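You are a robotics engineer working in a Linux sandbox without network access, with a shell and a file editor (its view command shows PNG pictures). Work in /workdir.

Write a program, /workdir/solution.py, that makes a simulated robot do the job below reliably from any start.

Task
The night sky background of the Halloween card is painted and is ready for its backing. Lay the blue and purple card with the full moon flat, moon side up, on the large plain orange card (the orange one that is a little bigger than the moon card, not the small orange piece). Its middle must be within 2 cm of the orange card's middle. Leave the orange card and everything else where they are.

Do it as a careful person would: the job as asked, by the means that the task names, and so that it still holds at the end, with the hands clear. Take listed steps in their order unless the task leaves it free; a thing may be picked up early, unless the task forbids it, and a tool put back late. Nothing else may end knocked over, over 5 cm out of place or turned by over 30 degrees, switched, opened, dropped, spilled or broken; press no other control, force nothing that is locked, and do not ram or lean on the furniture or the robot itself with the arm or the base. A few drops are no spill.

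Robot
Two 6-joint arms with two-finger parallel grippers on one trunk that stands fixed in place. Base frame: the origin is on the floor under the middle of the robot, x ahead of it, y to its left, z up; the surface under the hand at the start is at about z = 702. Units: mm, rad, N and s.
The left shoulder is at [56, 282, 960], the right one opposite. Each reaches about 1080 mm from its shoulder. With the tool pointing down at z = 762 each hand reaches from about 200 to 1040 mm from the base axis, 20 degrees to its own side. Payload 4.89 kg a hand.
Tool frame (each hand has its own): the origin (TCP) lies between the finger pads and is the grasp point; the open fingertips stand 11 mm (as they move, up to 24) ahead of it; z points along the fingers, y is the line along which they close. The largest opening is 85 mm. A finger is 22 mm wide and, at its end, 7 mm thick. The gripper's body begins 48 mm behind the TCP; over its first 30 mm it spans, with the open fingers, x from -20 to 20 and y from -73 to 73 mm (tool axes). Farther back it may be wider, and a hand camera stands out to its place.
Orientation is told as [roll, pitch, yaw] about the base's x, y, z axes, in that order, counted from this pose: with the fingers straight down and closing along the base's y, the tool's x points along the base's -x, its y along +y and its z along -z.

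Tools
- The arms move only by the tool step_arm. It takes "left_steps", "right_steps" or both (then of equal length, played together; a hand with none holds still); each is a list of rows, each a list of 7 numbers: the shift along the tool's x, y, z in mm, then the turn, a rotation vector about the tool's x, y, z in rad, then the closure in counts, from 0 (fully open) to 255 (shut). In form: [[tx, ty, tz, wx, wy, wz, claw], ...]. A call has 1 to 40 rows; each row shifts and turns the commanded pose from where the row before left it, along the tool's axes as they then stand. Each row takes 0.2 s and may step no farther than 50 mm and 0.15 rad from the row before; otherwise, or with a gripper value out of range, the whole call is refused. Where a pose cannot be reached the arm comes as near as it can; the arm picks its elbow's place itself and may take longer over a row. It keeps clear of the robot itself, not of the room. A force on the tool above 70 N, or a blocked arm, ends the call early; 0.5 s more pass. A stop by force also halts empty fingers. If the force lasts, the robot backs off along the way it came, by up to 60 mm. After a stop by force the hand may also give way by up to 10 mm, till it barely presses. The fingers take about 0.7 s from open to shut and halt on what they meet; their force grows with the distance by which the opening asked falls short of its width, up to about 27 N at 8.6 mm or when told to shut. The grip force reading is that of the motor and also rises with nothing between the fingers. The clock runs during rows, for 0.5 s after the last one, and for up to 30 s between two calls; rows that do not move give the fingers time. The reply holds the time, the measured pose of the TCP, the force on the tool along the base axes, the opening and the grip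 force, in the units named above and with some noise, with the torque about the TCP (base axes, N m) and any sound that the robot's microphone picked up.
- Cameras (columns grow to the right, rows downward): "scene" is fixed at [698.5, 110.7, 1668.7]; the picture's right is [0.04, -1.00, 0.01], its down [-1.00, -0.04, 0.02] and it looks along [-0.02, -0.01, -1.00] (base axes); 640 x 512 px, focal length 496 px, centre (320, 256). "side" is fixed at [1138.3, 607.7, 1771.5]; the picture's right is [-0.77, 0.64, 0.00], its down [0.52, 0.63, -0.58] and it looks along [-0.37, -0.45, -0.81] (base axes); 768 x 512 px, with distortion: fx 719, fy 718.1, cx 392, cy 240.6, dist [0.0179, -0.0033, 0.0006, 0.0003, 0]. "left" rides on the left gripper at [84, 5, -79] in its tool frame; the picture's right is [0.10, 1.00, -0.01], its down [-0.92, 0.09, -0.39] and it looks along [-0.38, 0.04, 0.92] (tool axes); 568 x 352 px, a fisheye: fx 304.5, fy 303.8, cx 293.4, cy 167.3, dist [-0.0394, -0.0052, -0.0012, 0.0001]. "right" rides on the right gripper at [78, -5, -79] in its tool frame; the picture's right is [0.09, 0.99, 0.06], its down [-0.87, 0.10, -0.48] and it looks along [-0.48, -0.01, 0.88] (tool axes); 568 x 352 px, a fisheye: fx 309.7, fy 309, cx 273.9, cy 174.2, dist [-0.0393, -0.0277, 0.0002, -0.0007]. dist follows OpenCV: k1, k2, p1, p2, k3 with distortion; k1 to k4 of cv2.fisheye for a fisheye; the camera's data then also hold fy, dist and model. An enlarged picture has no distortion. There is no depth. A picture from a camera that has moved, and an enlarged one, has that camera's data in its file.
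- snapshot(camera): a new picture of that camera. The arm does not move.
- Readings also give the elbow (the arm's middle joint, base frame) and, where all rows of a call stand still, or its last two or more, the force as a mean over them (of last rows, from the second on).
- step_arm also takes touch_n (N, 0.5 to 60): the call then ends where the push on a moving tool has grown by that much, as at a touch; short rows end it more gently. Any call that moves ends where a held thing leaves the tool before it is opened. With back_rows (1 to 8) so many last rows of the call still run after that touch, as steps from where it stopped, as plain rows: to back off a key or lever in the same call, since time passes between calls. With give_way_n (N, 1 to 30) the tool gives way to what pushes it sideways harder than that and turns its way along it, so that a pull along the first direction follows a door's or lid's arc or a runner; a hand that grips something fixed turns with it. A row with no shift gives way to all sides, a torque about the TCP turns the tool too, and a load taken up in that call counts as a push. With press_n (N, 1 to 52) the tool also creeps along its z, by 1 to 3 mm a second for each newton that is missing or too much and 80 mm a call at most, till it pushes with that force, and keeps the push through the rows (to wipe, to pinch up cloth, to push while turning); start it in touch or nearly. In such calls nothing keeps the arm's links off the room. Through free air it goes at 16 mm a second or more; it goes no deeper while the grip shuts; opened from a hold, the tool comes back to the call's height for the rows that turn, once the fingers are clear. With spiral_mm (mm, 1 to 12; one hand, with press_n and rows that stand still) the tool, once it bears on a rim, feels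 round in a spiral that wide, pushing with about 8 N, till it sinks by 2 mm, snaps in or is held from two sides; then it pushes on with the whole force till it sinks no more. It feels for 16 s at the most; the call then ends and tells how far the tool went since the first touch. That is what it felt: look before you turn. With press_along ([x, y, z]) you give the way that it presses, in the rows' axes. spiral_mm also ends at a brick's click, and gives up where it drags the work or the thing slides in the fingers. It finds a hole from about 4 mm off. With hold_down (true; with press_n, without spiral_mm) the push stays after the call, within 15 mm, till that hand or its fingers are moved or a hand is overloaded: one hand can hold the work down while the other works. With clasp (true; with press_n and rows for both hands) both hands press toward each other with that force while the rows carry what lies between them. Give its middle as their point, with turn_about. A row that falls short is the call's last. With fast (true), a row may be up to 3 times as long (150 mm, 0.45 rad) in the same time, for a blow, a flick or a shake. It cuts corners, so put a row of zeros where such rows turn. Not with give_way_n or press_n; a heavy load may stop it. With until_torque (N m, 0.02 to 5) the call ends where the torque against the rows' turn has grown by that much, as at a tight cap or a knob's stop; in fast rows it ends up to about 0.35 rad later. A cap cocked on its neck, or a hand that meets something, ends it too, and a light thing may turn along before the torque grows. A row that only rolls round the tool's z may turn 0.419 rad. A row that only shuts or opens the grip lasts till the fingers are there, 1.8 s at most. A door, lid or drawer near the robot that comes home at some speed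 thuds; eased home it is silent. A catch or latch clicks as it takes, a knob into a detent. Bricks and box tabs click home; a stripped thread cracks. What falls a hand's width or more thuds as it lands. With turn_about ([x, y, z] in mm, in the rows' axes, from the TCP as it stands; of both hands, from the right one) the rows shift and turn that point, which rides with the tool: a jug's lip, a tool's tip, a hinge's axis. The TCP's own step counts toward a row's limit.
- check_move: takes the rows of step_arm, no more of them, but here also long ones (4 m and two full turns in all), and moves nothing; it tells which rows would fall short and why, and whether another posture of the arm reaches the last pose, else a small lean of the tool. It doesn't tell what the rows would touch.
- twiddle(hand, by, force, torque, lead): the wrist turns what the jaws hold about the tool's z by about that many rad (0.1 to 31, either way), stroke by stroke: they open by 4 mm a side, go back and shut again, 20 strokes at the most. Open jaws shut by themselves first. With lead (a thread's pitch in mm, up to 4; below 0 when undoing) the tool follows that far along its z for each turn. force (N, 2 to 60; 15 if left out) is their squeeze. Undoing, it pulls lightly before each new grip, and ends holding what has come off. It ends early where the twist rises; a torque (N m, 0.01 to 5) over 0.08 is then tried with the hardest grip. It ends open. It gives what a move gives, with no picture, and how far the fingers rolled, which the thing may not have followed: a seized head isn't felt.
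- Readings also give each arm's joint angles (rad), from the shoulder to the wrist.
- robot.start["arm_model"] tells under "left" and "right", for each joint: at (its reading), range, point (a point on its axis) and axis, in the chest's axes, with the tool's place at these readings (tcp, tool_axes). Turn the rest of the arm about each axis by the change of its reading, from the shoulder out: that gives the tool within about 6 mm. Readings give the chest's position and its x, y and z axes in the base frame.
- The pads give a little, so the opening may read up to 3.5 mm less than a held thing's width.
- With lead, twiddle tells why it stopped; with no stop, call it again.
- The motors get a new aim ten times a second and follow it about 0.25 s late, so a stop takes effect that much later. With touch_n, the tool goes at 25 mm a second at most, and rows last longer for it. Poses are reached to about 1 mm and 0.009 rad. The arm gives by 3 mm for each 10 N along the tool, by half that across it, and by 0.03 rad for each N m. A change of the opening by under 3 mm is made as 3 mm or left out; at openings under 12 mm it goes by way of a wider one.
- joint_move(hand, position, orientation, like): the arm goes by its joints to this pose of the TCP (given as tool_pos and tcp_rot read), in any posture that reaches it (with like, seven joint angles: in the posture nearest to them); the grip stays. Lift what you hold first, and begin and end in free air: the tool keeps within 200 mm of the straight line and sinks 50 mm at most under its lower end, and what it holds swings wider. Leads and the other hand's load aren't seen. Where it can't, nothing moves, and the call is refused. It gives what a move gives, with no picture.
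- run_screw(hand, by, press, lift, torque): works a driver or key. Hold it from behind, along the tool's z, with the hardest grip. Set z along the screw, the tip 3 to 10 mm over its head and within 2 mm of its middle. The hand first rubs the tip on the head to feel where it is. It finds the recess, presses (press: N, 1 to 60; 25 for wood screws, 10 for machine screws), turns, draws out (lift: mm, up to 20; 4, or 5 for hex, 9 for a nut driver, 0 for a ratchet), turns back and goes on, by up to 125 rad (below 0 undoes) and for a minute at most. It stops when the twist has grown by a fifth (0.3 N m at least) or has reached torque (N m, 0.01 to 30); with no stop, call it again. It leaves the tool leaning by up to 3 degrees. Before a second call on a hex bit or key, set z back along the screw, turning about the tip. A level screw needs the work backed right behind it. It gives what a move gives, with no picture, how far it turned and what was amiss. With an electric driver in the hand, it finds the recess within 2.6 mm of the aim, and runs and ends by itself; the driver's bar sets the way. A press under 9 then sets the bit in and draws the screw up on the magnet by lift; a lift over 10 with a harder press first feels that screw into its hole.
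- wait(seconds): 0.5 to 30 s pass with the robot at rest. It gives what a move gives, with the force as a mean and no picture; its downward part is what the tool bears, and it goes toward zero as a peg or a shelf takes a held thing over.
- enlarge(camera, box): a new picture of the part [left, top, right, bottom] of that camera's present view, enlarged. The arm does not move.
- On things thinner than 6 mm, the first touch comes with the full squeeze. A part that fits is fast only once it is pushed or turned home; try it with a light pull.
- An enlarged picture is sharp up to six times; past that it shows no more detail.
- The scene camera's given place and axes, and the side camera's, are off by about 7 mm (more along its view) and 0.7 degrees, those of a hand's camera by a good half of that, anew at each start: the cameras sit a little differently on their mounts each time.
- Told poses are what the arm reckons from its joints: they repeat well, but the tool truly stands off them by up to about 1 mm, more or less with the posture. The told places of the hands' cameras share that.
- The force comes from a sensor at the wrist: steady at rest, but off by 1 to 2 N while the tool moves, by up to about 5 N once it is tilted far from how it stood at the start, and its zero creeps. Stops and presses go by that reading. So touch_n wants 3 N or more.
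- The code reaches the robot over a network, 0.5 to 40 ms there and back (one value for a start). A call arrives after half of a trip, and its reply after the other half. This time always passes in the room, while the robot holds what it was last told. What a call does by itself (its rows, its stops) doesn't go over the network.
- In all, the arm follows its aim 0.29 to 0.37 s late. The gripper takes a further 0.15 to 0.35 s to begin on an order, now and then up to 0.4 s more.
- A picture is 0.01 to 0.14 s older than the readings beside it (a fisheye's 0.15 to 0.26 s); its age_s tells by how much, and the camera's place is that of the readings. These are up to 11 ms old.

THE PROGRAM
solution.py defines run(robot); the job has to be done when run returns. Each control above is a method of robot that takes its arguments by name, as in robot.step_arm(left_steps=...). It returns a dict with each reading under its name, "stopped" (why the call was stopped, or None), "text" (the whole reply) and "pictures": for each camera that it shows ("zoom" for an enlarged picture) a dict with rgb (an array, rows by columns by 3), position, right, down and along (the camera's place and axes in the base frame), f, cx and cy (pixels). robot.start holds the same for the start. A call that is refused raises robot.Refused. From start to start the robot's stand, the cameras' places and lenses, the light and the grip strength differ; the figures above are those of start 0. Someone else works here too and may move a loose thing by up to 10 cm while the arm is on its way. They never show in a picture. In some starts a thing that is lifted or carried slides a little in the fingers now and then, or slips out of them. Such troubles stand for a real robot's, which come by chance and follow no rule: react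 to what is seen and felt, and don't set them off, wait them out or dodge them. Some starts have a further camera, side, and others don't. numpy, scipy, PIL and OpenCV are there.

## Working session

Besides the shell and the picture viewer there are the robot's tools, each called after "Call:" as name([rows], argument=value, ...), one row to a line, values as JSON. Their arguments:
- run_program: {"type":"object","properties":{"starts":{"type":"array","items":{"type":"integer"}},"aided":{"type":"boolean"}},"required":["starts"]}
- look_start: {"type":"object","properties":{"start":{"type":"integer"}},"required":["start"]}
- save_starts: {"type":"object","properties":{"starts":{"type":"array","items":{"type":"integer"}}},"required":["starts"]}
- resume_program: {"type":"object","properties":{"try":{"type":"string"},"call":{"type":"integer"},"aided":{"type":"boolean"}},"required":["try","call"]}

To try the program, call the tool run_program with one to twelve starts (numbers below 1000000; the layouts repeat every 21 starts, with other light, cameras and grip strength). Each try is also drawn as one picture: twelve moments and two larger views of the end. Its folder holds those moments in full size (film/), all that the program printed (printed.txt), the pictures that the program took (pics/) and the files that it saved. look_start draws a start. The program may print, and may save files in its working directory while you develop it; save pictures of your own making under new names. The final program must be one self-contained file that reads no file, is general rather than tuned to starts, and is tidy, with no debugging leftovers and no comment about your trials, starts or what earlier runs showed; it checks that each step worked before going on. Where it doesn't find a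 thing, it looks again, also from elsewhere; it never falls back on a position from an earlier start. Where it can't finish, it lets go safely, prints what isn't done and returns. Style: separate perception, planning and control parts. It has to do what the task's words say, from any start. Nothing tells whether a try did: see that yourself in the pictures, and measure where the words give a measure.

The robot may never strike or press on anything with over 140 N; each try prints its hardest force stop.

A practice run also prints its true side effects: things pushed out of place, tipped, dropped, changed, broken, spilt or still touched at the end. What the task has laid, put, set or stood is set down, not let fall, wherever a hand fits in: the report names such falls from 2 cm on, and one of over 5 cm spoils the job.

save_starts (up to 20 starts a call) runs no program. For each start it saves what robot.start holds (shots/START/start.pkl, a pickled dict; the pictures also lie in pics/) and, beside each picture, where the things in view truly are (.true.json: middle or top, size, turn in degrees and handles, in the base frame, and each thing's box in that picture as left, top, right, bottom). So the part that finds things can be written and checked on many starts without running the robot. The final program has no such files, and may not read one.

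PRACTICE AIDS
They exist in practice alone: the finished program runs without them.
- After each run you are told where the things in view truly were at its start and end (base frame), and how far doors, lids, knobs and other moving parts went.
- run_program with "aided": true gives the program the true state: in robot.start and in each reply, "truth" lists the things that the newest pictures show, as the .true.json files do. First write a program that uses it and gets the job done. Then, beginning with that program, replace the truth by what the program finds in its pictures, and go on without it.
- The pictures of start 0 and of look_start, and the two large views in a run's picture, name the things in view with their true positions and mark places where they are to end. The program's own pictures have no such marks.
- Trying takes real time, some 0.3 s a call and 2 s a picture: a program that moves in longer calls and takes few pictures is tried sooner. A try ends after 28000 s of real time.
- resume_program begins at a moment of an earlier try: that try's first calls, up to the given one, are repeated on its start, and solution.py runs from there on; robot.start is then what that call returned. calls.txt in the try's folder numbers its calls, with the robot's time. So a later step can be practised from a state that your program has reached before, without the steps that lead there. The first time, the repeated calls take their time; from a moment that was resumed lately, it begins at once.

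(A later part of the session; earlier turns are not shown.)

View /workdir/runs/025_start1059/film.png

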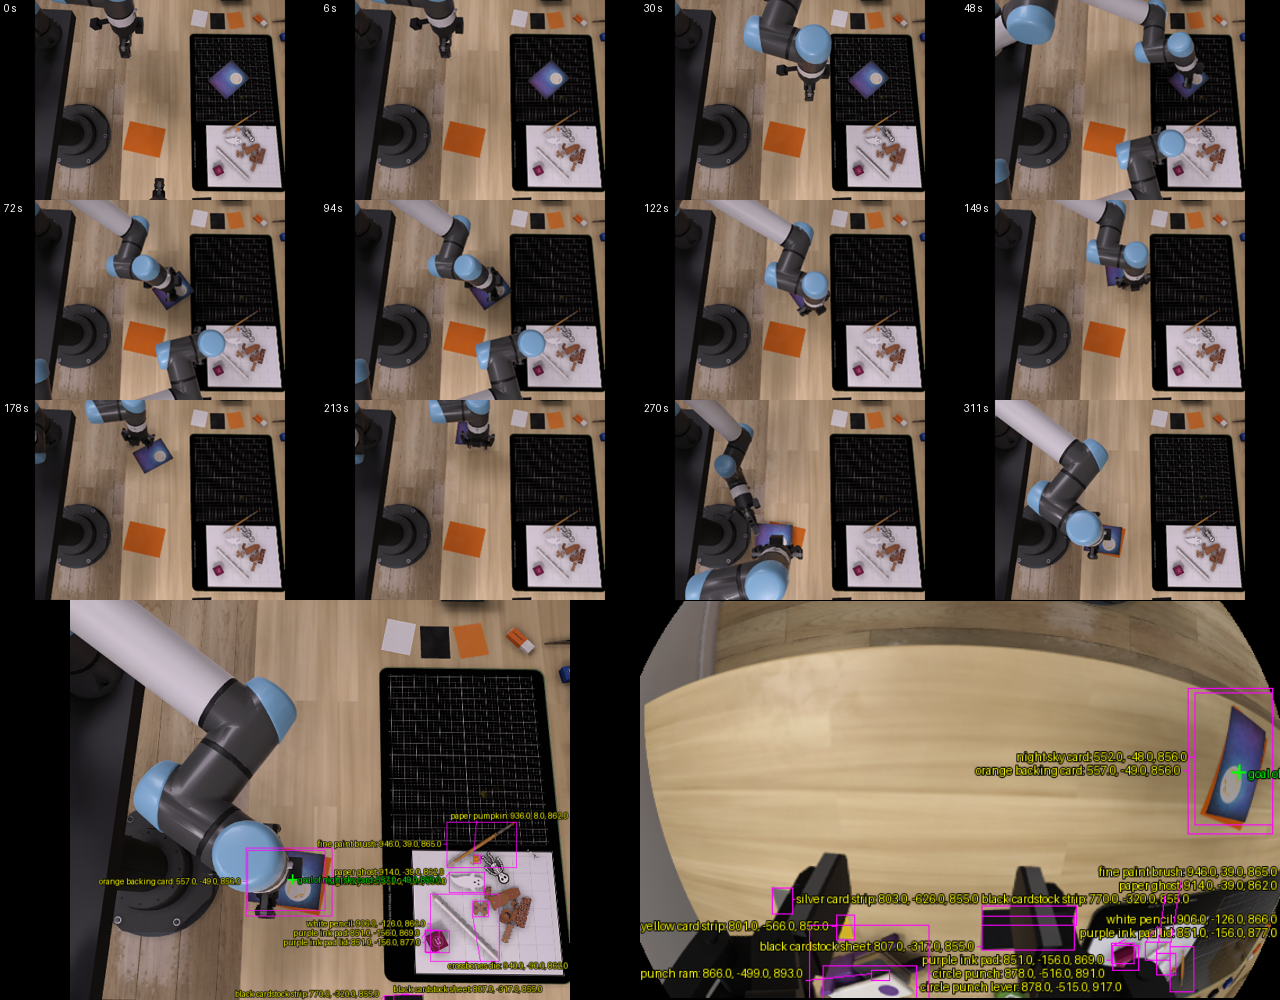

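Call:
run_program(starts=[1061,1062,1063,1064,1065,1066,1067,1068,1069,1070])

```text
start 1061: the program ran to its end; ended at 221 s after 113 calls; force stops 0; side effects: none; picture: runs/026_start1061/film.png
truly, at the start (base frame, mm): night sky card middle [1041.0, 175.0, 904.0], turned -78.0 degrees; orange backing card middle [705.0, -105.0, 897.0], turned -82.0 degrees; white card blank middle [906.0, 444.0, 897.0], turned -85.0 degrees
truly, at the end (base frame, mm): night sky card middle [699.0, -108.0, 898.0], turned -81.0 degrees; orange backing card middle [705.0, -105.0, 897.0], turned -82.0 degrees; black cardstock strip middle [936.0, -374.0, 897.0], its own corners [[916.0, -318.0, 897.0], [932.0, -434.0, 897.0], [956.0, -430.0, 897.0], [935.0, -316.0, 897.0]], 100% lying open; purple ink pad lid middle [1009.0, -206.0, 921.0], turned -59.0 degrees; black cardstock sheet middle [973.0, -369.0, 897.0], its own corners [[935.0, -316.0, 897.0], [956.0, -430.0, 897.0], [1006.0, -424.0, 897.0], [990.0, -308.0, 897.0]], 100% lying open; purple ink pad middle [1009.0, -206.0, 912.0], turned -59.0 degrees; yellow card strip middle [978.0, -621.0, 897.0], turned -82.0 degrees; punch ram middle [1046.0, -546.0, 936.0], slid to -0.0 (shut 0.0, open 10.0); circle punch lever middle [1062.0, -556.0, 961.0], turned to -0.0 degrees (shut 0.0, open 7.0); silver card strip middle [982.0, -681.0, 897.0], turned -89.0 degrees; white pencil middle [1063.0, -173.0, 908.0], turned 140.0 degrees; paper ghost middle [1068.0, -86.0, 904.0], turned -85.0 degrees; circle punch middle [1063.0, -557.0, 934.0], turned -122.0 degrees; paper pumpkin middle [1087.0, -37.0, 904.0], turned -85.0 degrees; crossbones die middle [1096.0, -135.0, 904.0], turned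 -85.0 degrees; fine paint brush middle [1096.0, -5.0, 908.0], turned 37.0 degrees
truly, parts that move: punch ram slides from 0 (shut) to 10 (open) mm: -0 at the start, -0 to -0 on the way, -0 at the end; circle punch lever turns from 0 (shut) to 7 (open) degrees: -0 at the start, -0 to -0 on the way, -0 at the end
Step: drag the card nearer
Step: drag the card nearer
Step: drag the card to the mat's edge
Step: drag the card off the mat
Step: straighten the card
Step: push the card over the table's edge
Step: lay the card on the orange card
Step: push the card in from the table's edge
Done: the moon card lies on the orange card, 6 mm from its middle.

start 1062: the program ran to its end; ended at 188 s after 97 calls; force stops 0; side effects: none; picture: runs/026_start1062/film.png
truly, at the start (base frame, mm): night sky card middle [924.0, 145.0, 768.0], turned -46.0 degrees; orange backing card middle [637.0, -123.0, 762.0], turned -93.0 degrees; black cardstock strip middle [842.0, -344.0, 762.0], its own corners [[824.0, -295.0, 762.0], [840.0, -396.0, 762.0], [861.0, -393.0, 762.0], [840.0, -292.0, 762.0]], 100% lying open; white card blank middle [798.0, 385.0, 762.0], turned -75.0 degrees; black cardstock sheet middle [875.0, -339.0, 762.0], its own corners [[840.0, -292.0, 762.0], [861.0, -393.0, 762.0], [905.0, -386.0, 762.0], [889.0, -284.0, 762.0]], 100% lying open; purple ink pad lid middle [904.0, -193.0, 782.0], turned -58.0 degrees; purple ink pad middle [904.0, -193.0, 775.0], turned -58.0 degrees; black card blank middle [865.0, 397.0, 762.0], turned -109.0 degrees; circle punch lever middle [895.0, -436.0, 816.0], turned to -0.0 degrees (shut 0.0, open 7.0); circle punch middle [896.0, -436.0, 793.0], turned -79.0 degrees; white pencil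 middle [951.0, -163.0, 771.0], turned 141.0 degrees; orange card blank middle [937.0, 398.0, 762.0], turned -75.0 degrees; glue tape runner middle [989.0, -340.0, 770.0], turned 66.0 degrees; clear cutting plate middle [914.0, 546.0, 801.0], turned -84.0 degrees; die cutting machine crank middle [800.0, 647.0, 884.0], turned to -0.0 degrees (shut 0.0, open 360.0); crossbones die middle [980.0, -129.0, 768.0], turned -84.0 degrees
truly, at the end (base frame, mm): night sky card middle [632.0, -123.0, 762.0], turned -93.0 degrees; orange backing card middle [637.0, -123.0, 762.0], turned -93.0 degrees; punch ram middle [878.0, -439.0, 795.0], slid to -0.0 (shut 0.0, open 9.0); circle punch lever middle [895.0, -436.0, 816.0], turned to -0.0 degrees (shut 0.0, open 7.0); purple ink pad lid middle [904.0, -193.0, 782.0], turned -58.0 degrees; purple ink pad middle [904.0, -193.0, 775.0], turned -58.0 degrees; yellow card strip middle [883.0, -561.0, 762.0], turned -81.0 degrees; black cardstock strip middle [842.0, -344.0, 762.0], its own corners [[824.0, -295.0, 762.0], [840.0, -396.0, 762.0], [861.0, -393.0, 762.0], [840.0, -292.0, 762.0]], 100% lying open; circle punch middle [896.0, -436.0, 793.0], turned -79.0 degrees; silver card strip middle [889.0, -614.0, 762.0], turned -88.0 degrees; black cardstock sheet middle [875.0, -339.0, 762.0], its own corners [[840.0, -292.0, 762.0], [861.0, -393.0, 762.0], [905.0, -386.0, 762.0], [889.0, -284.0, 762.0]], 100% lying open; white pencil middle [952.0, -163.0, 771.0], turned 141.0 degrees; paper ghost middle [954.0, -85.0, 768.0], turned -84.0 degrees; paper pumpkin middle [970.0, -42.0, 768.0], turned -84.0 degrees; crossbones die middle [980.0, -129.0, 768.0], turned -84.0 degrees; fine paint brush middle [977.0, -14.0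, 771.0], turned 38.0 degrees
truly, parts that move: circle punch lever turns from 0 (shut) to 7 (open) degrees: -0 at the start, -0 to -0 on the way, -0 at the end; die cutting machine crank turns from 0 (shut) to 360 (open) degrees: -0 at the start, -0 to -0 on the way, -0 at the end; upper roller turns from 0 (shut) to 360 (open) degrees: -0 at the start, -0 to -0 on the way, -0 at the end; punch ram slides from 0 (shut) to 9 (open) mm: -0 at the start, -0 to -0 on the way, -0 at the end
Step: drag the card to the mat's edge
Step: drag the card off the mat
Step: straighten the card
Step: push the card over the table's edge
Step: lay the card on the orange card
Step: push the card in from the table's edge
Done: the moon card lies on the orange card, 4 mm from its middle.

start 1063: the program ran to its end; ended at 195 s after 105 calls; force stops 0; side effects: none; picture: runs/026_start1063/film.png
truly, at the start (base frame, mm): night sky card middle [997.0, 14.0, 792.0], turned 122.0 degrees; orange backing card middle [680.0, -218.0, 786.0], turned -85.0 degrees; punch ram middle [849.0, -574.0, 821.0], slid to -0.0 (shut 0.0, open 9.0); black cardstock strip middle [855.0, -466.0, 786.0], its own corners [[843.0, -414.0, 786.0], [847.0, -519.0, 786.0], [868.0, -518.0, 786.0], [860.0, -413.0, 786.0]], 100% lying open; circle punch lever middle [864.0, -583.0, 843.0], turned to -0.0 degrees (shut 0.0, open 7.0); black cardstock sheet middle [889.0, -465.0, 786.0], its own corners [[860.0, -413.0, 786.0], [869.0, -518.0, 786.0], [914.0, -516.0, 786.0], [910.0, -412.0, 786.0]], 100% lying open; circle punch middle [865.0, -584.0, 819.0], turned -120.0 degrees; purple ink pad lid middle [937.0, -321.0, 806.0], turned -65.0 degrees; purple ink pad middle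 [937.0, -321.0, 799.0], turned -65.0 degrees; yellow card strip middle [870.0, -691.0, 786.0], turned -88.0 degrees; glue tape runner middle [1020.0, -484.0, 795.0], turned 46.0 degrees; white pencil middle [989.0, -297.0, 796.0], turned 134.0 degrees; silver card strip middle [869.0, -745.0, 786.0], turned -95.0 degrees; white card blank middle [912.0, 279.0, 786.0], turned -105.0 degrees
truly, at the end (base frame, mm): night sky card middle [675.0, -218.0, 787.0], turned 96.0 degrees; orange backing card middle [680.0, -218.0, 786.0], turned -84.0 degrees; circle punch lever middle [864.0, -583.0, 843.0], turned to -0.0 degrees (shut 0.0, open 7.0); punch ram middle [849.0, -574.0, 821.0], slid to -0.0 (shut 0.0, open 9.0); circle punch middle [865.0, -584.0, 819.0], turned -120.0 degrees; yellow card strip middle [870.0, -691.0, 786.0], turned -88.0 degrees; black cardstock strip middle [855.0, -466.0, 786.0], its own corners [[843.0, -414.0, 786.0], [847.0, -519.0, 786.0], [868.0, -518.0, 786.0], [860.0, -413.0, 786.0]], 100% lying open; purple ink pad lid middle [937.0, -321.0, 806.0], turned -65.0 degrees; silver card strip middle [869.0, -745.0, 786.0], turned -95.0 degrees; purple ink pad middle [937.0, -321.0, 799.0], turned -65.0 degrees; black cardstock sheet middle [889.0, -465.0, 786.0], its own corners [[860.0, -413.0, 786.0], [869.0, -518.0, 786.0], [914.0, -516.0, 786.0], [910.0, -412.0, 786.0]], 100% lying open; white pencil middle [989.0, -297.0, 796.0], turned 134.0 degrees; paper ghost middle [1000.0, -219.0, 793.0], turned -91.0 degrees; paper pumpkin middle [1022.0, -177.0, 793.0], turned -91.0 degrees; crossbones die middle [1022.0, -266.0, 793.0], turned -91.0 degrees; fine paint brush middle [1033.0, -149.0, 796.0], turned 31.0 degrees
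truly, parts that move: punch ram slides from 0 (shut) to 9 (open) mm: -0 at the start, -0 to -0 on the way, -0 at the end; circle punch lever turns from 0 (shut) to 7 (open) degrees: -0 at the start, -0 to -0 on the way, -0 at the end
Step: drag the card nearer
Step: drag the card to the mat's edge
Step: drag the card off the mat
Step: straighten the card
Step: push the card over the table's edge
Step: lay the card on the orange card
Step: push the card in from the table's edge
Done: the moon card lies on the orange card, 5 mm from its middle.

start 1064: the program ran to its end; ended at 241 s after 137 calls; force stops 0; side effects: none; picture: runs/026_start1064/film.png
truly, at the start (base frame, mm): night sky card middle [921.0, 205.0, 765.0], turned -59.0 degrees; orange backing card middle [586.0, -73.0, 759.0], turned -83.0 degrees; black cardstock strip middle [804.0, -334.0, 759.0], its own corners [[787.0, -277.0, 759.0], [799.0, -392.0, 759.0], [823.0, -390.0, 759.0], [805.0, -275.0, 759.0]], 100% lying open; black cardstock sheet middle [841.0, -330.0, 759.0], its own corners [[805.0, -275.0, 759.0], [823.0, -390.0, 759.0], [873.0, -384.0, 759.0], [860.0, -270.0, 759.0]], 100% lying open; purple ink pad lid middle [882.0, -168.0, 778.0], turned -61.0 degrees; glue tape runner middle [917.0, -342.0, 767.0], turned 122.0 degrees; purple ink pad middle [882.0, -168.0, 771.0], turned -61.0 degrees; circle punch lever middle [846.0, -558.0, 814.0], turned to -0.0 degrees (shut 0.0, open 7.0); punch ram middle [827.0, -553.0, 792.0], slid to -0.0 (shut 0.0, open 9.0); white pencil middle [937.0, -137.0, 769.0], turned 139.0 degrees; circle punch middle [847.0, -558.0, 791.0], turned -103.0 degrees; yellow card strip middle [839.0, -579.0, 759.0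], turned -84.0 degrees; crossbones die middle [970.0, -100.0, 765.0], turned -87.0 degrees; paper ghost middle [943.0, -51.0, 765.0], turned -87.0 degrees; fence die middle [1024.0, -145.0, 765.0], turned -87.0 degrees; orange wash panel middle [1056.0, -364.0, 759.0], turned -97.0 degrees
truly, at the end (base frame, mm): night sky card middle [580.0, -73.0, 760.0], turned -83.0 degrees; orange backing card middle [586.0, -73.0, 759.0], turned -83.0 degrees; punch ram middle [827.0, -553.0, 792.0], slid to -0.0 (shut 0.0, open 9.0); circle punch lever middle [846.0, -558.0, 814.0], turned to -0.0 degrees (shut 0.0, open 7.0); black cardstock strip middle [804.0, -334.0, 759.0], its own corners [[787.0, -277.0, 759.0], [799.0, -392.0, 759.0], [823.0, -390.0, 759.0], [805.0, -275.0, 759.0]], 100% lying open; purple ink pad lid middle [882.0, -168.0, 778.0], turned -61.0 degrees; yellow card strip middle [839.0, -579.0, 759.0], turned -84.0 degrees; black cardstock sheet middle [841.0, -330.0, 759.0], its own corners [[805.0, -275.0, 759.0], [823.0, -390.0, 759.0], [873.0, -384.0, 759.0], [860.0, -270.0, 759.0]], 100% lying open; purple ink pad middle [882.0, -168.0, 771.0], turned -61.0 degrees; circle punch middle [847.0, -558.0, 791.0], turned -103.0 degrees; silver card strip middle [842.0, -639.0, 759.0], turned -91.0 degrees; white pencil middle [937.0, -137.0, 769.0], turned 139.0 degrees; glue tape runner middle [917.0, -342.0, 767.0], turned 122.0 degrees; paper ghost middle [943.0, -51.0, 765.0], turned -87.0 degrees; paper pumpkin middle [964.0, -3.0, 765.0], turned -87.0 degrees; crossbones die middle [970.0, -100.0, 765.0], turned -87.0 degrees
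truly, parts that move: circle punch lever turns from 0 (shut) to 7 (open) degrees: -0 at the start, -0 to -0 on the way, -0 at the end; punch ram slides from 0 (shut) to 9 (open) mm: -0 at the start, -0 to -0 on the way, -0 at the end
Step: drag the card to the mat's edge
Step: drag the card to the mat's edge
Step: drag the card off the mat
Step: straighten the card
Step: straighten the card
Step: push the card over the table's edge
Step: push the card over the table's edge
Step: push the card over the table's edge
Step: lay the card on the orange card
Step: push the card in from the table's edge
Done: the moon card lies on the orange card, 5 mm from its middle.

start 1065: the program ran to its end; ended at 193 s after 100 calls; force stops 0; side effects: none; picture: runs/026_start1065/film.png
truly, at the start (base frame, mm): night sky card middle [895.0, 8.0, 721.0], turned -63.0 degrees; orange backing card middle [561.0, -197.0, 715.0], turned -77.0 degrees; black cardstock strip middle [722.0, -468.0, 715.0], its own corners [[713.0, -416.0, 715.0], [710.0, -521.0, 715.0], [732.0, -521.0, 715.0], [729.0, -416.0, 715.0]], 100% lying open; black cardstock sheet middle [756.0, -469.0, 715.0], its own corners [[729.0, -416.0, 715.0], [732.0, -521.0, 715.0], [777.0, -522.0, 715.0], [780.0, -417.0, 715.0]], 100% lying open; purple ink pad lid middle [812.0, -328.0, 735.0], turned -68.0 degrees; purple ink pad middle [812.0, -328.0, 727.0], turned -68.0 degrees; white card blank middle [810.0, 272.0, 715.0], turned -102.0 degrees; punch ram middle [802.0, -614.0, 746.0], slid to -0.0 (shut 0.0, open 8.0); white pencil middle [865.0, -307.0, 724.0], turned 131.0 degrees; circle punch lever middle [818.0, -623.0, 767.0], turned to -0.0 degrees (shut 0.0, open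 7.0); glue tape runner middle [868.0, -498.0, 723.0], turned 94.0 degrees; black card blank middle [886.0, 265.0, 715.0], turned -94.0 degrees; yellow card strip middle [724.0, -694.0, 715.0], turned -91.0 degrees; circle punch middle [819.0, -623.0, 745.0], turned -120.0 degrees; crossbones die middle [899.0, -278.0, 721.0], turned -94.0 degrees; paper ghost middle [881.0, -229.0, 721.0], turned -94.0 degrees
truly, at the end (base frame, mm): night sky card middle [556.0, -198.0, 715.0], turned -77.0 degrees; orange backing card middle [561.0, -197.0, 715.0], turned -77.0 degrees; black cardstock strip middle [722.0, -468.0, 715.0], its own corners [[713.0, -416.0, 715.0], [710.0, -521.0, 715.0], [732.0, -521.0, 715.0], [729.0, -416.0, 715.0]], 100% lying open; yellow card strip middle [724.0, -694.0, 715.0], turned -91.0 degrees; punch ram middle [802.0, -614.0, 746.0], slid to -0.0 (shut 0.0, open 8.0); circle punch lever middle [818.0, -623.0, 767.0], turned to -0.0 degrees (shut 0.0, open 7.0); black cardstock sheet middle [756.0, -469.0, 715.0], its own corners [[729.0, -416.0, 715.0], [732.0, -521.0, 715.0], [777.0, -522.0, 715.0], [780.0, -417.0, 715.0]], 100% lying open; silver card strip middle [720.0, -748.0, 715.0], turned -98.0 degrees; purple ink pad lid middle [812.0, -328.0, 735.0], turned -68.0 degrees; purple ink pad middle [812.0, -328.0, 727.0], turned -68.0 degrees; circle punch middle [819.0, -623.0, 745.0], turned -120.0 degrees; white pencil middle [865.0, -307.0, 724.0], turned 131.0 degrees; paper ghost middle [881.0, -229.0, 721.0], turned -94.0 degrees; glue tape runner middle [868.0, -498.0, 723.0], turned 94.0 degrees; paper pumpkin middle [905.0, -189.0, 721.0], turned -94.0 degrees; crossbones die middle [899.0, -278.0, 721.0], turned -94.0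 degrees
truly, parts that move: punch ram slides from 0 (shut) to 8 (open) mm: -0 at the start, -0 to -0 on the way, -0 at the end; circle punch lever turns from 0 (shut) to 7 (open) degrees: -0 at the start, -0 to -0 on the way, -0 at the end
Step: drag the card to the mat's edge
Step: drag the card off the mat
Step: straighten the card
Step: push the card over the table's edge
Step: lay the card on the orange card
Step: push the card in from the table's edge
Done: the moon card lies on the orange card, 6 mm from its middle.

start 1066: the program ran to its end; ended at 187 s after 99 calls; force stops 0; side effects: none; picture: runs/026_start1066/film.png
truly, at the start (base frame, mm): night sky card middle [981.0, -8.0, 739.0], turned -59.0 degrees; orange backing card middle [627.0, -213.0, 733.0], turned -92.0 degrees; black cardstock strip middle [798.0, -498.0, 733.0], its own corners [[789.0, -443.0, 733.0], [785.0, -551.0, 733.0], [807.0, -552.0, 733.0], [807.0, -444.0, 733.0]], 100% lying open; black cardstock sheet middle [833.0, -499.0, 733.0], its own corners [[807.0, -444.0, 733.0], [807.0, -552.0, 733.0], [854.0, -554.0, 733.0], [859.0, -446.0, 733.0]], 100% lying open; punch ram middle [777.0, -645.0, 765.0], slid to -0.0 (shut 0.0, open 8.0); circle punch lever middle [794.0, -650.0, 786.0], turned to -0.0 degrees (shut 0.0, open 7.0); white card blank middle [908.0, 271.0, 733.0], turned -105.0 degrees; purple ink pad lid middle [893.0, -355.0, 752.0], turned -70.0 degrees; circle punch middle [795.0, -651.0, 764.0], turned -106.0 degrees; purple ink pad middle [893.0, -355.0, 745.0], turned -70.0 degrees; glue tape runner middle [909.0, -539.0, 741.0], turned 32.0 degrees; black card blank middle [984.0, 258.0, 734.0], turned -78.0 degrees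; yellow card strip middle [796.0, -730.0, 733.0], turned -93.0 degrees; white pencil middle [948.0, -334.0, 742.0], turned 130.0 degrees
truly, at the end (base frame, mm): night sky card middle [621.0, -212.0, 734.0], turned -91.0 degrees; orange backing card middle [627.0, -213.0, 733.0], turned -92.0 degrees; circle punch lever middle [794.0, -650.0, 786.0], turned to -0.0 degrees (shut 0.0, open 7.0); punch ram middle [777.0, -645.0, 765.0], slid to -0.0 (shut 0.0, open 8.0); circle punch middle [795.0, -651.0, 764.0], turned -106.0 degrees; black cardstock strip middle [798.0, -498.0, 733.0], its own corners [[789.0, -443.0, 733.0], [785.0, -551.0, 733.0], [807.0, -552.0, 733.0], [807.0, -444.0, 733.0]], 100% lying open; yellow card strip middle [796.0, -730.0, 733.0], turned -93.0 degrees; black cardstock sheet middle [833.0, -499.0, 733.0], its own corners [[807.0, -444.0, 733.0], [807.0, -552.0, 733.0], [854.0, -554.0, 733.0], [859.0, -446.0, 733.0]], 100% lying open; silver card strip middle [790.0, -786.0, 733.0], turned -100.0 degrees; purple ink pad lid middle [893.0, -355.0, 752.0], turned -70.0 degrees; purple ink pad middle [893.0, -355.0, 745.0], turned -70.0 degrees; glue tape runner middle [909.0, -539.0, 741.0], turned 32.0 degrees; white pencil middle [948.0, -334.0, 742.0], turned 130.0 degrees; paper ghost middle [967.0, -255.0, 739.0], turned -96.0 degrees; paper pumpkin middle [993.0, -213.0, 739.0], turned -96.0 degrees; crossbones die middle [985.0, -305.0, 739.0], turned -96.0 degrees
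truly, parts that move: punch ram slides from 0 (shut) to 8 (open) mm: -0 at the start, -0 to -0 on the way, -0 at the end; circle punch lever turns from 0 (shut) to 7 (open) degrees: -0 at the start, -0 to -0 on the way, -0 at the end
Step: drag the card nearer
Step: drag the card to the mat's edge
Step: drag the card off the mat
Step: straighten the card
Step: push the card over the table's edge
Step: lay the card on the orange card
Step: push the card in from the table's edge
Done: the moon card lies on the orange card, 6 mm from its middle.

start 1067: the program ran to its end; ended at 212 s after 108 calls; force stops 0; side effects: none; picture: runs/026_start1067/film.png
truly, at the start (base frame, mm): night sky card middle [928.0, 136.0, 822.0], turned 136.0 degrees; orange backing card middle [579.0, -169.0, 815.0], turned -97.0 degrees; black cardstock strip middle [813.0, -427.0, 815.0], its own corners [[794.0, -369.0, 815.0], [808.0, -487.0, 815.0], [833.0, -484.0, 815.0], [812.0, -367.0, 815.0]], 100% lying open; black cardstock sheet middle [851.0, -422.0, 815.0], its own corners [[813.0, -367.0, 815.0], [833.0, -484.0, 815.0], [884.0, -478.0, 815.0], [869.0, -360.0, 815.0]], 100% lying open; purple ink pad lid middle [890.0, -255.0, 836.0], turned -60.0 degrees; purple ink pad middle [890.0, -255.0, 829.0], turned -60.0 degrees; glue tape runner middle [940.0, -417.0, 824.0], turned 94.0 degrees; white card blank middle [794.0, 417.0, 815.0], turned -90.0 degrees; white pencil middle [945.0, -222.0, 825.0], turned 140.0 degrees
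truly, at the end (base frame, mm): night sky card middle [575.0, -169.0, 816.0], turned 84.0 degrees; orange backing card middle [580.0, -169.0, 815.0], turned -97.0 degrees; black cardstock strip middle [813.0, -427.0, 815.0], its own corners [[794.0, -369.0, 815.0], [808.0, -487.0, 815.0], [833.0, -484.0, 815.0], [812.0, -367.0, 815.0]], 100% lying open; purple ink pad lid middle [890.0, -255.0, 836.0], turned -60.0 degrees; purple ink pad middle [890.0, -255.0, 829.0], turned -60.0 degrees; black cardstock sheet middle [851.0, -422.0, 815.0], its own corners [[813.0, -367.0, 815.0], [833.0, -484.0, 815.0], [884.0, -478.0, 815.0], [869.0, -360.0, 815.0]], 100% lying open; yellow card strip middle [853.0, -679.0, 815.0], turned -83.0 degrees; silver card strip middle [858.0, -740.0, 815.0], turned -90.0 degrees; punch ram middle [940.0, -588.0, 850.0], slid to -0.0 (shut 0.0, open 9.0); circle punch lever middle [954.0, -603.0, 873.0], turned to -0.0 degrees (shut 0.0, open 7.0); white pencil middle [945.0, -222.0, 825.0], turned 140.0 degrees; paper ghost middle [951.0, -133.0, 822.0], turned -86.0 degrees; glue tape runner middle [940.0, -417.0, 824.0], turned 94.0 degrees; circle punch middle [954.0, -603.0, 848.0], turned -137.0 degrees; paper pumpkin middle [971.0, -83.0, 822.0], turned -86.0 degrees; crossbones die middle [979.0, -183.0, 822.0], turned -86.0 degrees
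truly, parts that move: punch ram slides from 0 (shut) to 9 (open) mm: -0 at the start, -0 to -0 on the way, -0 at the end; circle punch lever turns from 0 (shut) to 7 (open) degrees: -0 at the start, -0 to -0 on the way, -0 at the end
Step: drag the card to the mat's edge
Step: drag the card to the mat's edge
Step: drag the card off the mat
Step: straighten the card
Step: push the card over the table's edge
Step: lay the card on the orange card
Step: push the card in from the table's edge
Done: the moon card lies on the orange card, 5 mm from its middle.

start 1068: the program ran to its end; ended at 191 s after 97 calls; force stops 0; side effects: none; picture: runs/026_start1068/film.png
truly, at the start (base frame, mm): night sky card middle [938.0, 165.0, 782.0], turned 114.0 degrees; orange backing card middle [641.0, -107.0, 776.0], turned -88.0 degrees; white card blank middle [819.0, 412.0, 776.0], turned -66.0 degrees; black cardstock strip middle [849.0, -340.0, 776.0], its own corners [[831.0, -289.0, 776.0], [846.0, -394.0, 776.0], [868.0, -390.0, 776.0], [847.0, -287.0, 776.0]], 100% lying open; black card blank middle [885.0, 413.0, 776.0], turned -93.0 degrees; black cardstock sheet middle [883.0, -335.0, 776.0], its own corners [[848.0, -287.0, 776.0], [868.0, -390.0, 776.0], [913.0, -384.0, 776.0], [898.0, -279.0, 776.0]], 100% lying open; circle punch lever middle [912.0, -445.0, 831.0], turned to -0.0 degrees (shut 0.0, open 7.0); punch ram middle [895.0, -449.0, 809.0], slid to -0.0 (shut 0.0, open 9.0); purple ink pad lid middle [914.0, -186.0, 795.0], turned -59.0 degrees; die cutting machine crank middle [814.0, 675.0, 901.0], turned to 0.0 degrees (shut 0.0, open 360.0); purple ink pad middle [914.0, -186.0, 788.0], turned -59.0 degrees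; orange card blank middle [950.0, 422.0, 776.0], turned -91.0 degrees; circle punch middle [913.0, -445.0, 808.0], turned -75.0 degrees; glue tape runner middle [956.0, -337.0, 784.0], turned 64.0 degrees; clear cutting plate middle [929.0, 570.0, 816.0], turned -85.0 degrees; white pencil middle [963.0, -156.0, 785.0], turned 141.0 degrees
truly, at the end (base frame, mm): night sky card middle [638.0, -107.0, 776.0], turned 92.0 degrees; orange backing card middle [641.0, -107.0, 776.0], turned -88.0 degrees; punch ram middle [895.0, -449.0, 809.0], slid to -0.0 (shut 0.0, open 9.0); circle punch lever middle [912.0, -445.0, 831.0], turned to -0.0 degrees (shut 0.0, open 7.0); purple ink pad lid middle [914.0, -186.0, 795.0], turned -59.0 degrees; purple ink pad middle [914.0, -186.0, 788.0], turned -59.0 degrees; black cardstock strip middle [849.0, -340.0, 776.0], its own corners [[831.0, -289.0, 776.0], [846.0, -394.0, 776.0], [868.0, -390.0, 776.0], [847.0, -287.0, 776.0]], 100% lying open; yellow card strip middle [890.0, -563.0, 776.0], turned -82.0 degrees; circle punch middle [913.0, -445.0, 808.0], turned -75.0 degrees; silver card strip middle [895.0, -617.0, 776.0], turned -89.0 degrees; black cardstock sheet middle [883.0, -335.0, 776.0], its own corners [[848.0, -287.0, 776.0], [868.0, -390.0, 776.0], [913.0, -384.0, 776.0], [898.0, -279.0, 776.0]], 100% lying open; white pencil middle [963.0, -156.0, 785.0], turned 141.0 degrees; paper ghost middle [965.0, -76.0, 782.0], turned -85.0 degrees; paper pumpkin middle [983.0, -32.0, 782.0], turned -85.0 degrees; crossbones die middle [992.0, -121.0, 782.0], turned -85.0 degrees; glue tape runner middle [956.0, -337.0, 784.0], turned 64.0 degrees
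truly, parts that move: circle punch lever turns from 0 (shut) to 7 (open) degrees: -0 at the start, -0 to -0 on the way, -0 at the end; punch ram slides from 0 (shut) to 9 (open) mm: -0 at the start, -0 to -0 on the way, -0 at the end; die cutting machine crank turns from 0 (shut) to 360 (open) degrees: 0 at the start, 0 to 0 on the way, 0 at the end
Step: drag the card to the mat's edge
Step: drag the card off the mat
Step: straighten the card
Step: push the card over the table's edge
Step: lay the card on the orange card
Step: push the card in from the table's edge
Done: the moon card lies on the orange card, 4 mm from its middle.

start 1069: the program ran to its end; ended at 206 s after 105 calls; force stops 0; side effects: none; picture: runs/026_start1069/film.png
truly, at the start (base frame, mm): night sky card middle [1034.0, 103.0, 795.0], turned -48.0 degrees; orange backing card middle [696.0, -171.0, 789.0], turned -91.0 degrees; black cardstock strip middle [899.0, -438.0, 789.0], its own corners [[884.0, -381.0, 789.0], [893.0, -496.0, 789.0], [917.0, -494.0, 789.0], [902.0, -380.0, 789.0]], 100% lying open; black cardstock sheet middle [936.0, -435.0, 789.0], its own corners [[902.0, -380.0, 789.0], [917.0, -494.0, 789.0], [966.0, -490.0, 789.0], [957.0, -376.0, 789.0]], 100% lying open; purple ink pad lid middle [981.0, -275.0, 809.0], turned -62.0 degrees; purple ink pad middle [981.0, -275.0, 802.0], turned -62.0 degrees; white card blank middle [911.0, 383.0, 789.0], turned -113.0 degrees
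truly, at the end (base frame, mm): night sky card middle [691.0, -172.0, 789.0], turned -91.0 degrees; orange backing card middle [696.0, -171.0, 789.0], turned -91.0 degrees; black cardstock strip middle [899.0, -438.0, 789.0], its own corners [[884.0, -381.0, 789.0], [893.0, -496.0, 789.0], [917.0, -494.0, 789.0], [902.0, -380.0, 789.0]], 100% lying open; punch ram middle [983.0, -594.0, 823.0], slid to -0.0 (shut 0.0, open 9.0); circle punch lever middle [1000.0, -585.0, 845.0], turned to -0.0 degrees (shut 0.0, open 7.0); yellow card strip middle [928.0, -683.0, 789.0], turned -85.0 degrees; black cardstock sheet middle [936.0, -435.0, 789.0], its own corners [[902.0, -380.0, 789.0], [917.0, -494.0, 789.0], [966.0, -490.0, 789.0], [957.0, -376.0, 789.0]], 100% lying open; purple ink pad lid middle [981.0, -275.0, 809.0], turned -62.0 degrees; purple ink pad middle [981.0, -275.0, 802.0], turned -62.0 degrees; silver card strip middle [930.0, -743.0, 789.0], turned -92.0 degrees; circle punch middle [1001.0, -585.0, 821.0], turned -63.0 degrees; white pencil middle [1036.0, -246.0, 798.0], turned 137.0 degrees; paper ghost middle [1045.0, -160.0, 795.0], turned -88.0 degrees; glue tape runner middle [1039.0, -449.0, 797.0], turned 39.0 degrees; paper pumpkin middle [1067.0, -113.0, 795.0], turned -88.0 degrees; crossbones die middle [1071.0, -210.0, 795.0], turned -88.0 degrees
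truly, parts that move: punch ram slides from 0 (shut) to 9 (open) mm: -0 at the start, -0 to -0 on the way, -0 at the end; circle punch lever turns from 0 (shut) to 7 (open) degrees: -0 at the start, -0 to -0 on the way, -0 at the end
Step: drag the card nearer
Step: drag the card to the mat's edge
Step: drag the card off the mat
Step: straighten the card
Step: push the card over the table's edge
Step: lay the card on the orange card
Step: push the card in from the table's edge
Done: the moon card lies on the orange card, 4 mm from its middle.

start 1070: the program ran to its end; ended at 193 s after 106 calls; force stops 0; side effects: none; picture: runs/026_start1070/film.png
truly, at the start (base frame, mm): night sky card middle [906.0, 158.0, 832.0], turned -68.0 degrees; orange backing card middle [520.0, -87.0, 826.0], turned -78.0 degrees; white card blank middle [809.0, 456.0, 826.0], turned -79.0 degrees; black cardstock strip middle [721.0, -388.0, 826.0], its own corners [[709.0, -328.0, 826.0], [709.0, -448.0, 826.0], [734.0, -448.0, 826.0], [728.0, -328.0, 826.0]], 100% lying open; purple ink pad lid middle [820.0, -226.0, 847.0], turned -67.0 degrees; black cardstock sheet middle [760.0, -388.0, 826.0], its own corners [[729.0, -328.0, 826.0], [735.0, -448.0, 826.0], [786.0, -448.0, 826.0], [786.0, -328.0, 826.0]], 100% lying open; purple ink pad middle [820.0, -226.0, 839.0], turned -67.0 degrees; black card blank middle [886.0, 452.0, 826.0], turned -82.0 degrees; glass craft board middle [919.0, 32.0, 829.0], turned -93.0 degrees; white pencil middle [879.0, -200.0, 836.0], turned 133.0 degrees; circle punch lever middle [776.0, -532.0, 884.0], turned to -0.0 degrees (shut 0.0, open 7.0); punch ram middle [756.0, -529.0, 861.0], slid to -0.0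 (shut 0.0, open 9.0); orange card blank middle [965.0, 445.0, 826.0], turned -95.0 degrees; circle punch middle [777.0, -532.0, 859.0], turned -97.0 degrees; crossbones die middle [918.0, -166.0, 832.0], turned -93.0 degrees; glue tape runner middle [909.0, -401.0, 835.0], turned 31.0 degrees
truly, at the end (base frame, mm): night sky card middle [515.0, -87.0, 826.0], turned -78.0 degrees; orange backing card middle [522.0, -86.0, 826.0], turned -78.0 degrees; punch ram middle [756.0, -529.0, 861.0], slid to -0.0 (shut 0.0, open 9.0); black cardstock strip middle [721.0, -388.0, 826.0], its own corners [[709.0, -328.0, 826.0], [709.0, -448.0, 826.0], [734.0, -448.0, 826.0], [728.0, -328.0, 826.0]], 100% lying open; circle punch lever middle [776.0, -532.0, 884.0], turned to -0.0 degrees (shut 0.0, open 7.0); black cardstock sheet middle [760.0, -388.0, 826.0], its own corners [[729.0, -328.0, 826.0], [735.0, -448.0, 826.0], [786.0, -448.0, 826.0], [786.0, -328.0, 826.0]], 100% lying open; circle punch middle [777.0, -532.0, 859.0], turned -97.0 degrees; yellow card strip middle [730.0, -644.0, 826.0], turned -90.0 degrees; purple ink pad lid middle [820.0, -226.0, 847.0], turned -67.0 degrees; purple ink pad middle [820.0, -226.0, 839.0], turned -67.0 degrees; silver card strip middle [727.0, -706.0, 826.0], turned -97.0 degrees; white pencil middle [879.0, -200.0, 836.0], turned 133.0 degrees; paper ghost middle [896.0, -112.0, 832.0], turned -93.0 degrees; glue tape runner middle [909.0, -401.0, 835.0], turned 31.0 degrees
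truly, parts that move: circle punch lever turns from 0 (shut) to 7 (open) degrees: -0 at the start, -0 to -0 on the way, -0 at the end; punch ram slides from 0 (shut) to 9 (open) mm: -0 at the start, -0 to -0 on the way, -0 at the end
Step: drag the card to the mat's edge
Step: drag the card to the mat's edge
Step: drag the card off the mat
Step: straighten the card
Step: push the card over the table's edge
Step: lay the card on the orange card
Step: push the card in from the table's edge
Done: the moon card lies on the orange card, 7 mm from its middle.
```

```bash
cd /workdir; ls runs/026_start1064/film; python3 - <<'E'
from PIL import Image
import glob
ims=[]
for s in range(1061,1071):
    im=Image.open(f'runs/026_start{s}/film.png').convert('RGB')
    w,h=im.size
    ims.append(im.crop((0,600,w,h)).resize((960,300)))
W=Image.new('RGB',(1920,1500))
for i,im in enumerate(ims):
    W.paste(im,((i%2)*960,(i//2)*300))
W.save('dev/ends_026.png')
E
grep -n -i -E "truth|open\(|imwrite|pickle|debug|start [0-9]|trial" solution.py | head
```

```text
00_0s.png
01_6s.png
02_26s.png
03_35s.png
04_53s.png
05_84s.png
06_107s.png
07_127s.png
08_154s.png
09_171s.png
10_204s.png
11_241s.png
```

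View /workdir/runs/026_start1064/film.png

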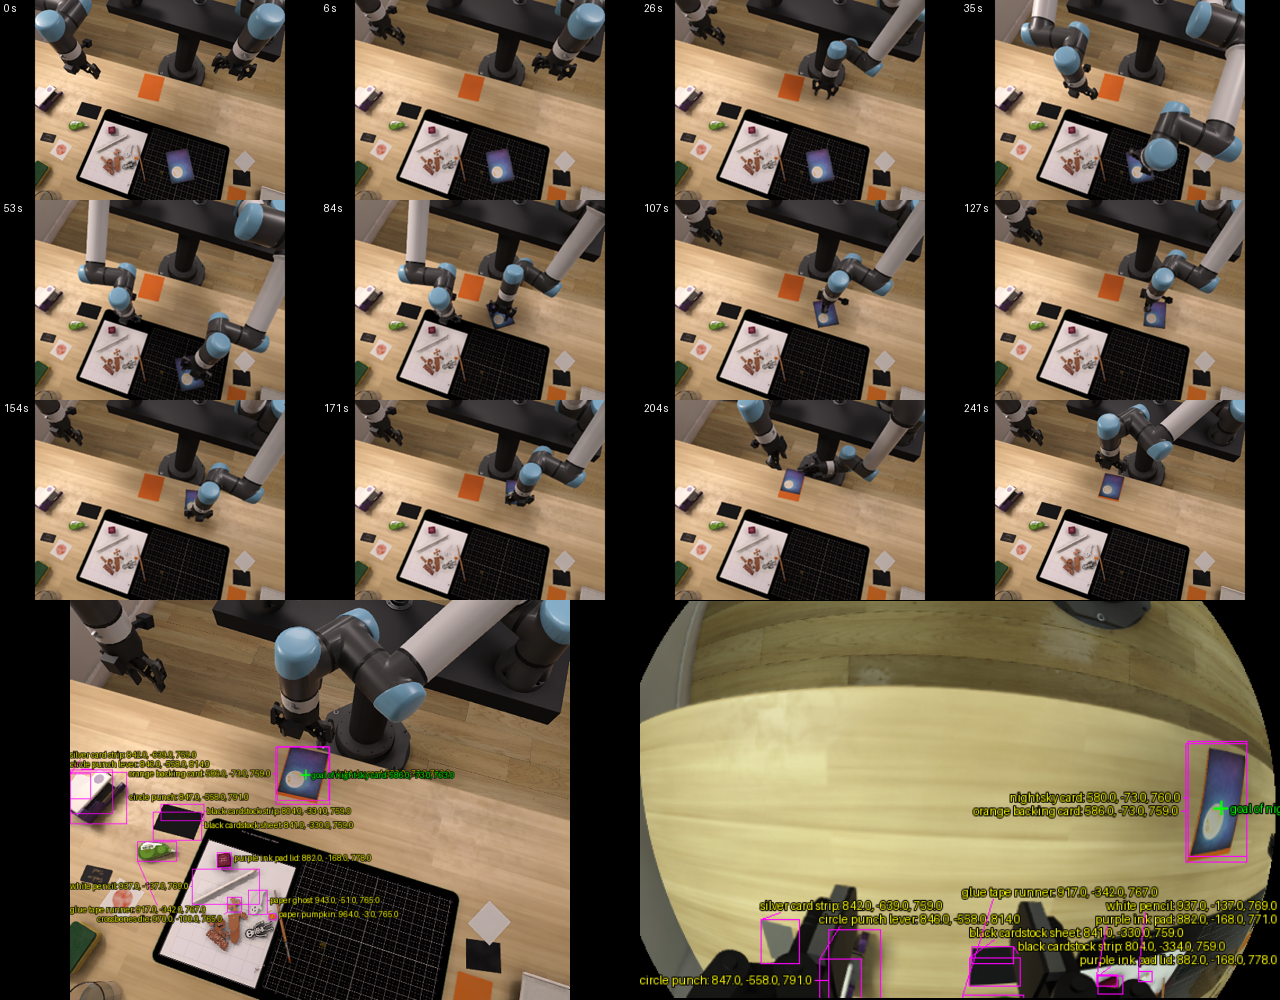

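```bash
cd /workdir; sed -n 1,60p solution.py; echo ......; tail -150 solution.py
```

```text
"""Lay the moon card flat on the large orange card.

The card is too thin to be pinched where it lies. The left hand slides it off the
craft mat, which the right hand holds still, and part way over the table's front
edge. There it takes the card by its faces, lays it on the orange card and pushes
it to the middle. After each step a new look decides what comes next.

Lengths are in mm, angles in rad, forces in N, places in the base frame.
"""
from contextlib import suppress
from dataclasses import dataclass, replace
from itertools import product

import cv2
import numpy as np
from scipy.ndimage import gaussian_filter1d
from scipy.optimize import least_squares
from scipy.spatial.transform import Rotation


class Trouble(Exception):
    """A step of the job that could not be done."""


# ---------------------------------------------------------------- geometry

UP = np.array([0.0, 0.0, 1.0])
rad = np.radians


def heading(angle):
    return np.array([np.cos(angle), np.sin(angle)])


def bearing(vector):
    return float(np.arctan2(vector[1], vector[0]))


def fold(angle):
    """The angle of an undirected line, between -90 and 90 degrees."""
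    return (angle + np.pi / 2) % np.pi - np.pi / 2


def at_height(xy, z):
    xy = np.asarray(xy, float)
    return np.concatenate([xy, np.full(xy.shape[:-1] + (1,), float(z))], -1)


def turn(axis, angle):
    return Rotation.from_euler(axis, angle).as_matrix()


@dataclass(frozen=True)
class Card:
    """A level rectangle; yaw is the direction of its long sides."""
    middle: np.ndarray
    yaw: float
    length: float
    width: float
    z: float
......
            self.release()
        self.stand_back()
        self.lookout.look(scene, scene.moon)

    def take(self, pinch):
        """Shut the level hand on the overhanging card; False if it has been moved or the way is blocked."""
        scene, hand = self.scene, self.left
        beside = beside_card(scene.moon, scene.table, pinch)
        hand.move(beside.raised(90))
        if not hand.feel(beside):
            raise Trouble("the left hand did not get down beside the table")
        seen = self.lookout.watch(scene, scene.moon)
        if (seen is None or seen.distance(scene.moon) < 15) and hand.feel(pinch):
            hand.grip(0.0)
            return True
        hand.move(beside, pace=15.0)
        return False

    def carry(self):
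        """Carry the pinched card low along the table's edge and lower it; False if it slips out.

        After a stop or a slide in the fingers, a move aside shows whether the card still comes along.
        """
        scene, hand = self.scene, self.left
        height = scene.z + PINCH_HEIGHT + CARRY_HEIGHT
        for leg, aside in enumerate([0, 40, 0, 40, 0, 40, 0]):
            before, grip = scene.moon, hand.pose
            goal = plan_lay(scene, grip).shifted(aside * scene.table.leftward)
            arrived = hand.try_move(grip.on_level(height), goal.on_level(height), pace=12.0, loaded=True)
            expected = before.carried(grip, hand.pose)
            scene.moon, grip = self.lookout.watch(scene, expected) or expected, hand.pose
            if left_behind(scene.moon, before, expected, grip):
                return False
            if arrived and not aside and not has_slid(scene.moon, expected, grip):
                lay = plan_lay(scene, grip).shifted(-1.5 * leg * scene.table.inward)
                lowered = hand.feel(lay.on_level(height), lay, loaded=True)
                scene.moon = scene.moon.carried(grip, hand.pose)
                if lowered:
                    return True
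        raise Trouble("the moon card could not be carried to its place")

    def release(self):
        """Open the lowered hand and draw it away from the card's side."""
        self.left.grip(PINCH_OPENING)
        self.left.move(beside_card(self.scene.moon, self.scene.table, self.left.pose), pace=15.0)

    def stand_back(self):
        """Take both hands up from the work, pointing down."""
        scene = self.scene
        for hand in (self.left, self.right):
            if hand.pose.position[2] < scene.z + 70:
                hand.rise(100 if hand.is_level else 40)
        self.mat_held = False
        self.right.move(resting_pose(scene.orange))
        if self.left.is_level:
            self.left.move(Pose(swinging_place(scene), self.left.pose.axes))
            self.left.swing_upright(Pose(swinging_place(scene), TOOL_DOWN))

    def let_go(self):
        """Give up whatever the hands are at; a pinched card is set down where it is."""
        scene, hand = self.scene, self.left
        if scene is None:
            hand.move(hand.home)
            return
        if hand.is_level and hand.pose.position[2] < scene.z + 2 * CARRY_HEIGHT:
            hand.feel(hand.pose.on_level(scene.z + PINCH_HEIGHT))
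            scene.moon = self.lookout.watch(scene, scene.moon) or scene.moon
            with suppress(Trouble):
                self.release()
        self.stand_back()

    def push_in(self):
        """Push the laid card in from beyond the table's edge, which the fingertips feel on the way."""
        print("Step: push the card in from the table's edge")
        scene, hand = self.scene, self.left
        (start, end), ramp, standing = plan_push_in(scene)
        hand.opening = 0.0
        hand.move(start.raised(60), start.raised(15))
        if hand.feel(start) and not hand.feel(end, pace=2.5, force=4):
            inward = (end.position - start.position)[:2] / np.linalg.norm(end.position - start.position)
            error = inward * np.clip((hand.pose.position - end.position)[:2] @ inward + 10, -5, 5)
            clear = hand.pose.shifted(-6 * inward)
            hand.move(clear, clear.raised(30))
            if ramp:
                start, end = (pose.shifted(error) for pose in ramp)
                hand.move(start.raised(15))
                hand.feel(start, end, pace=2.5, force=25)
                hand.move(hand.pose.shifted(-3 * inward).raised(30))
            if standing:
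                poses = [pose.shifted(error) for pose in standing]
                hand.touch_down(poses[0], 6)
                hand.press_through(poses, PUSH_FORCE)
        hand.rise(40)
        self.lookout.look(scene, replace(scene.moon, middle=scene.orange.middle))

    def step(self):
        """Take the next step; False if none is left."""
        scene = self.scene
        if scene.on_mat:
            self.hold_mat()
            if not self.slide(plan_on_mat(scene, self.left.reach, self.face_grips)):
                self.face_grips = not self.face_grips
            return True
        if self.mat_held:
            self.stand_back()
        if not is_laid(scene):
            if can_pinch(scene):
                self.transfer()
            else:
                self.slide(plan_on_table(scene))
            return True
        self.corrections += 1
        if self.corrections > MOST_CORRECTIONS:
            return False
        stroke = plan_square_up(scene)
        if stroke:
            self.slide(stroke)
        elif needs_push_in(scene):
            self.push_in()
        else:
            return False
        return True

    def work(self):
        """One attempt at the job, from wherever things stand."""
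        if self.scene:
            self.lookout.look(self.scene, self.scene.moon)
        else:
            self.scene = self.lookout.survey()
        self.corrections = 0
        for _ in range(MOST_STEPS):
            if not self.step():
                break
        off = self.scene.moon.distance(self.scene.orange)
        if off > ALLOWED:
            raise Trouble(f"the moon card still lies {off:.0f} mm from the orange card's middle")
        print(f"Done: the moon card lies on the orange card, {off:.0f} mm from its middle.")


def run(robot):
    job = Job(robot)
    for _ in range(MOST_ATTEMPTS):
        try:
            job.work()
            return
        except (Trouble, robot.Refused) as trouble:
            print("Trouble:", trouble)
            with suppress(Trouble, robot.Refused):
                job.let_go()
    print("Not done: the moon card has not been laid on the middle of the orange card.")
```

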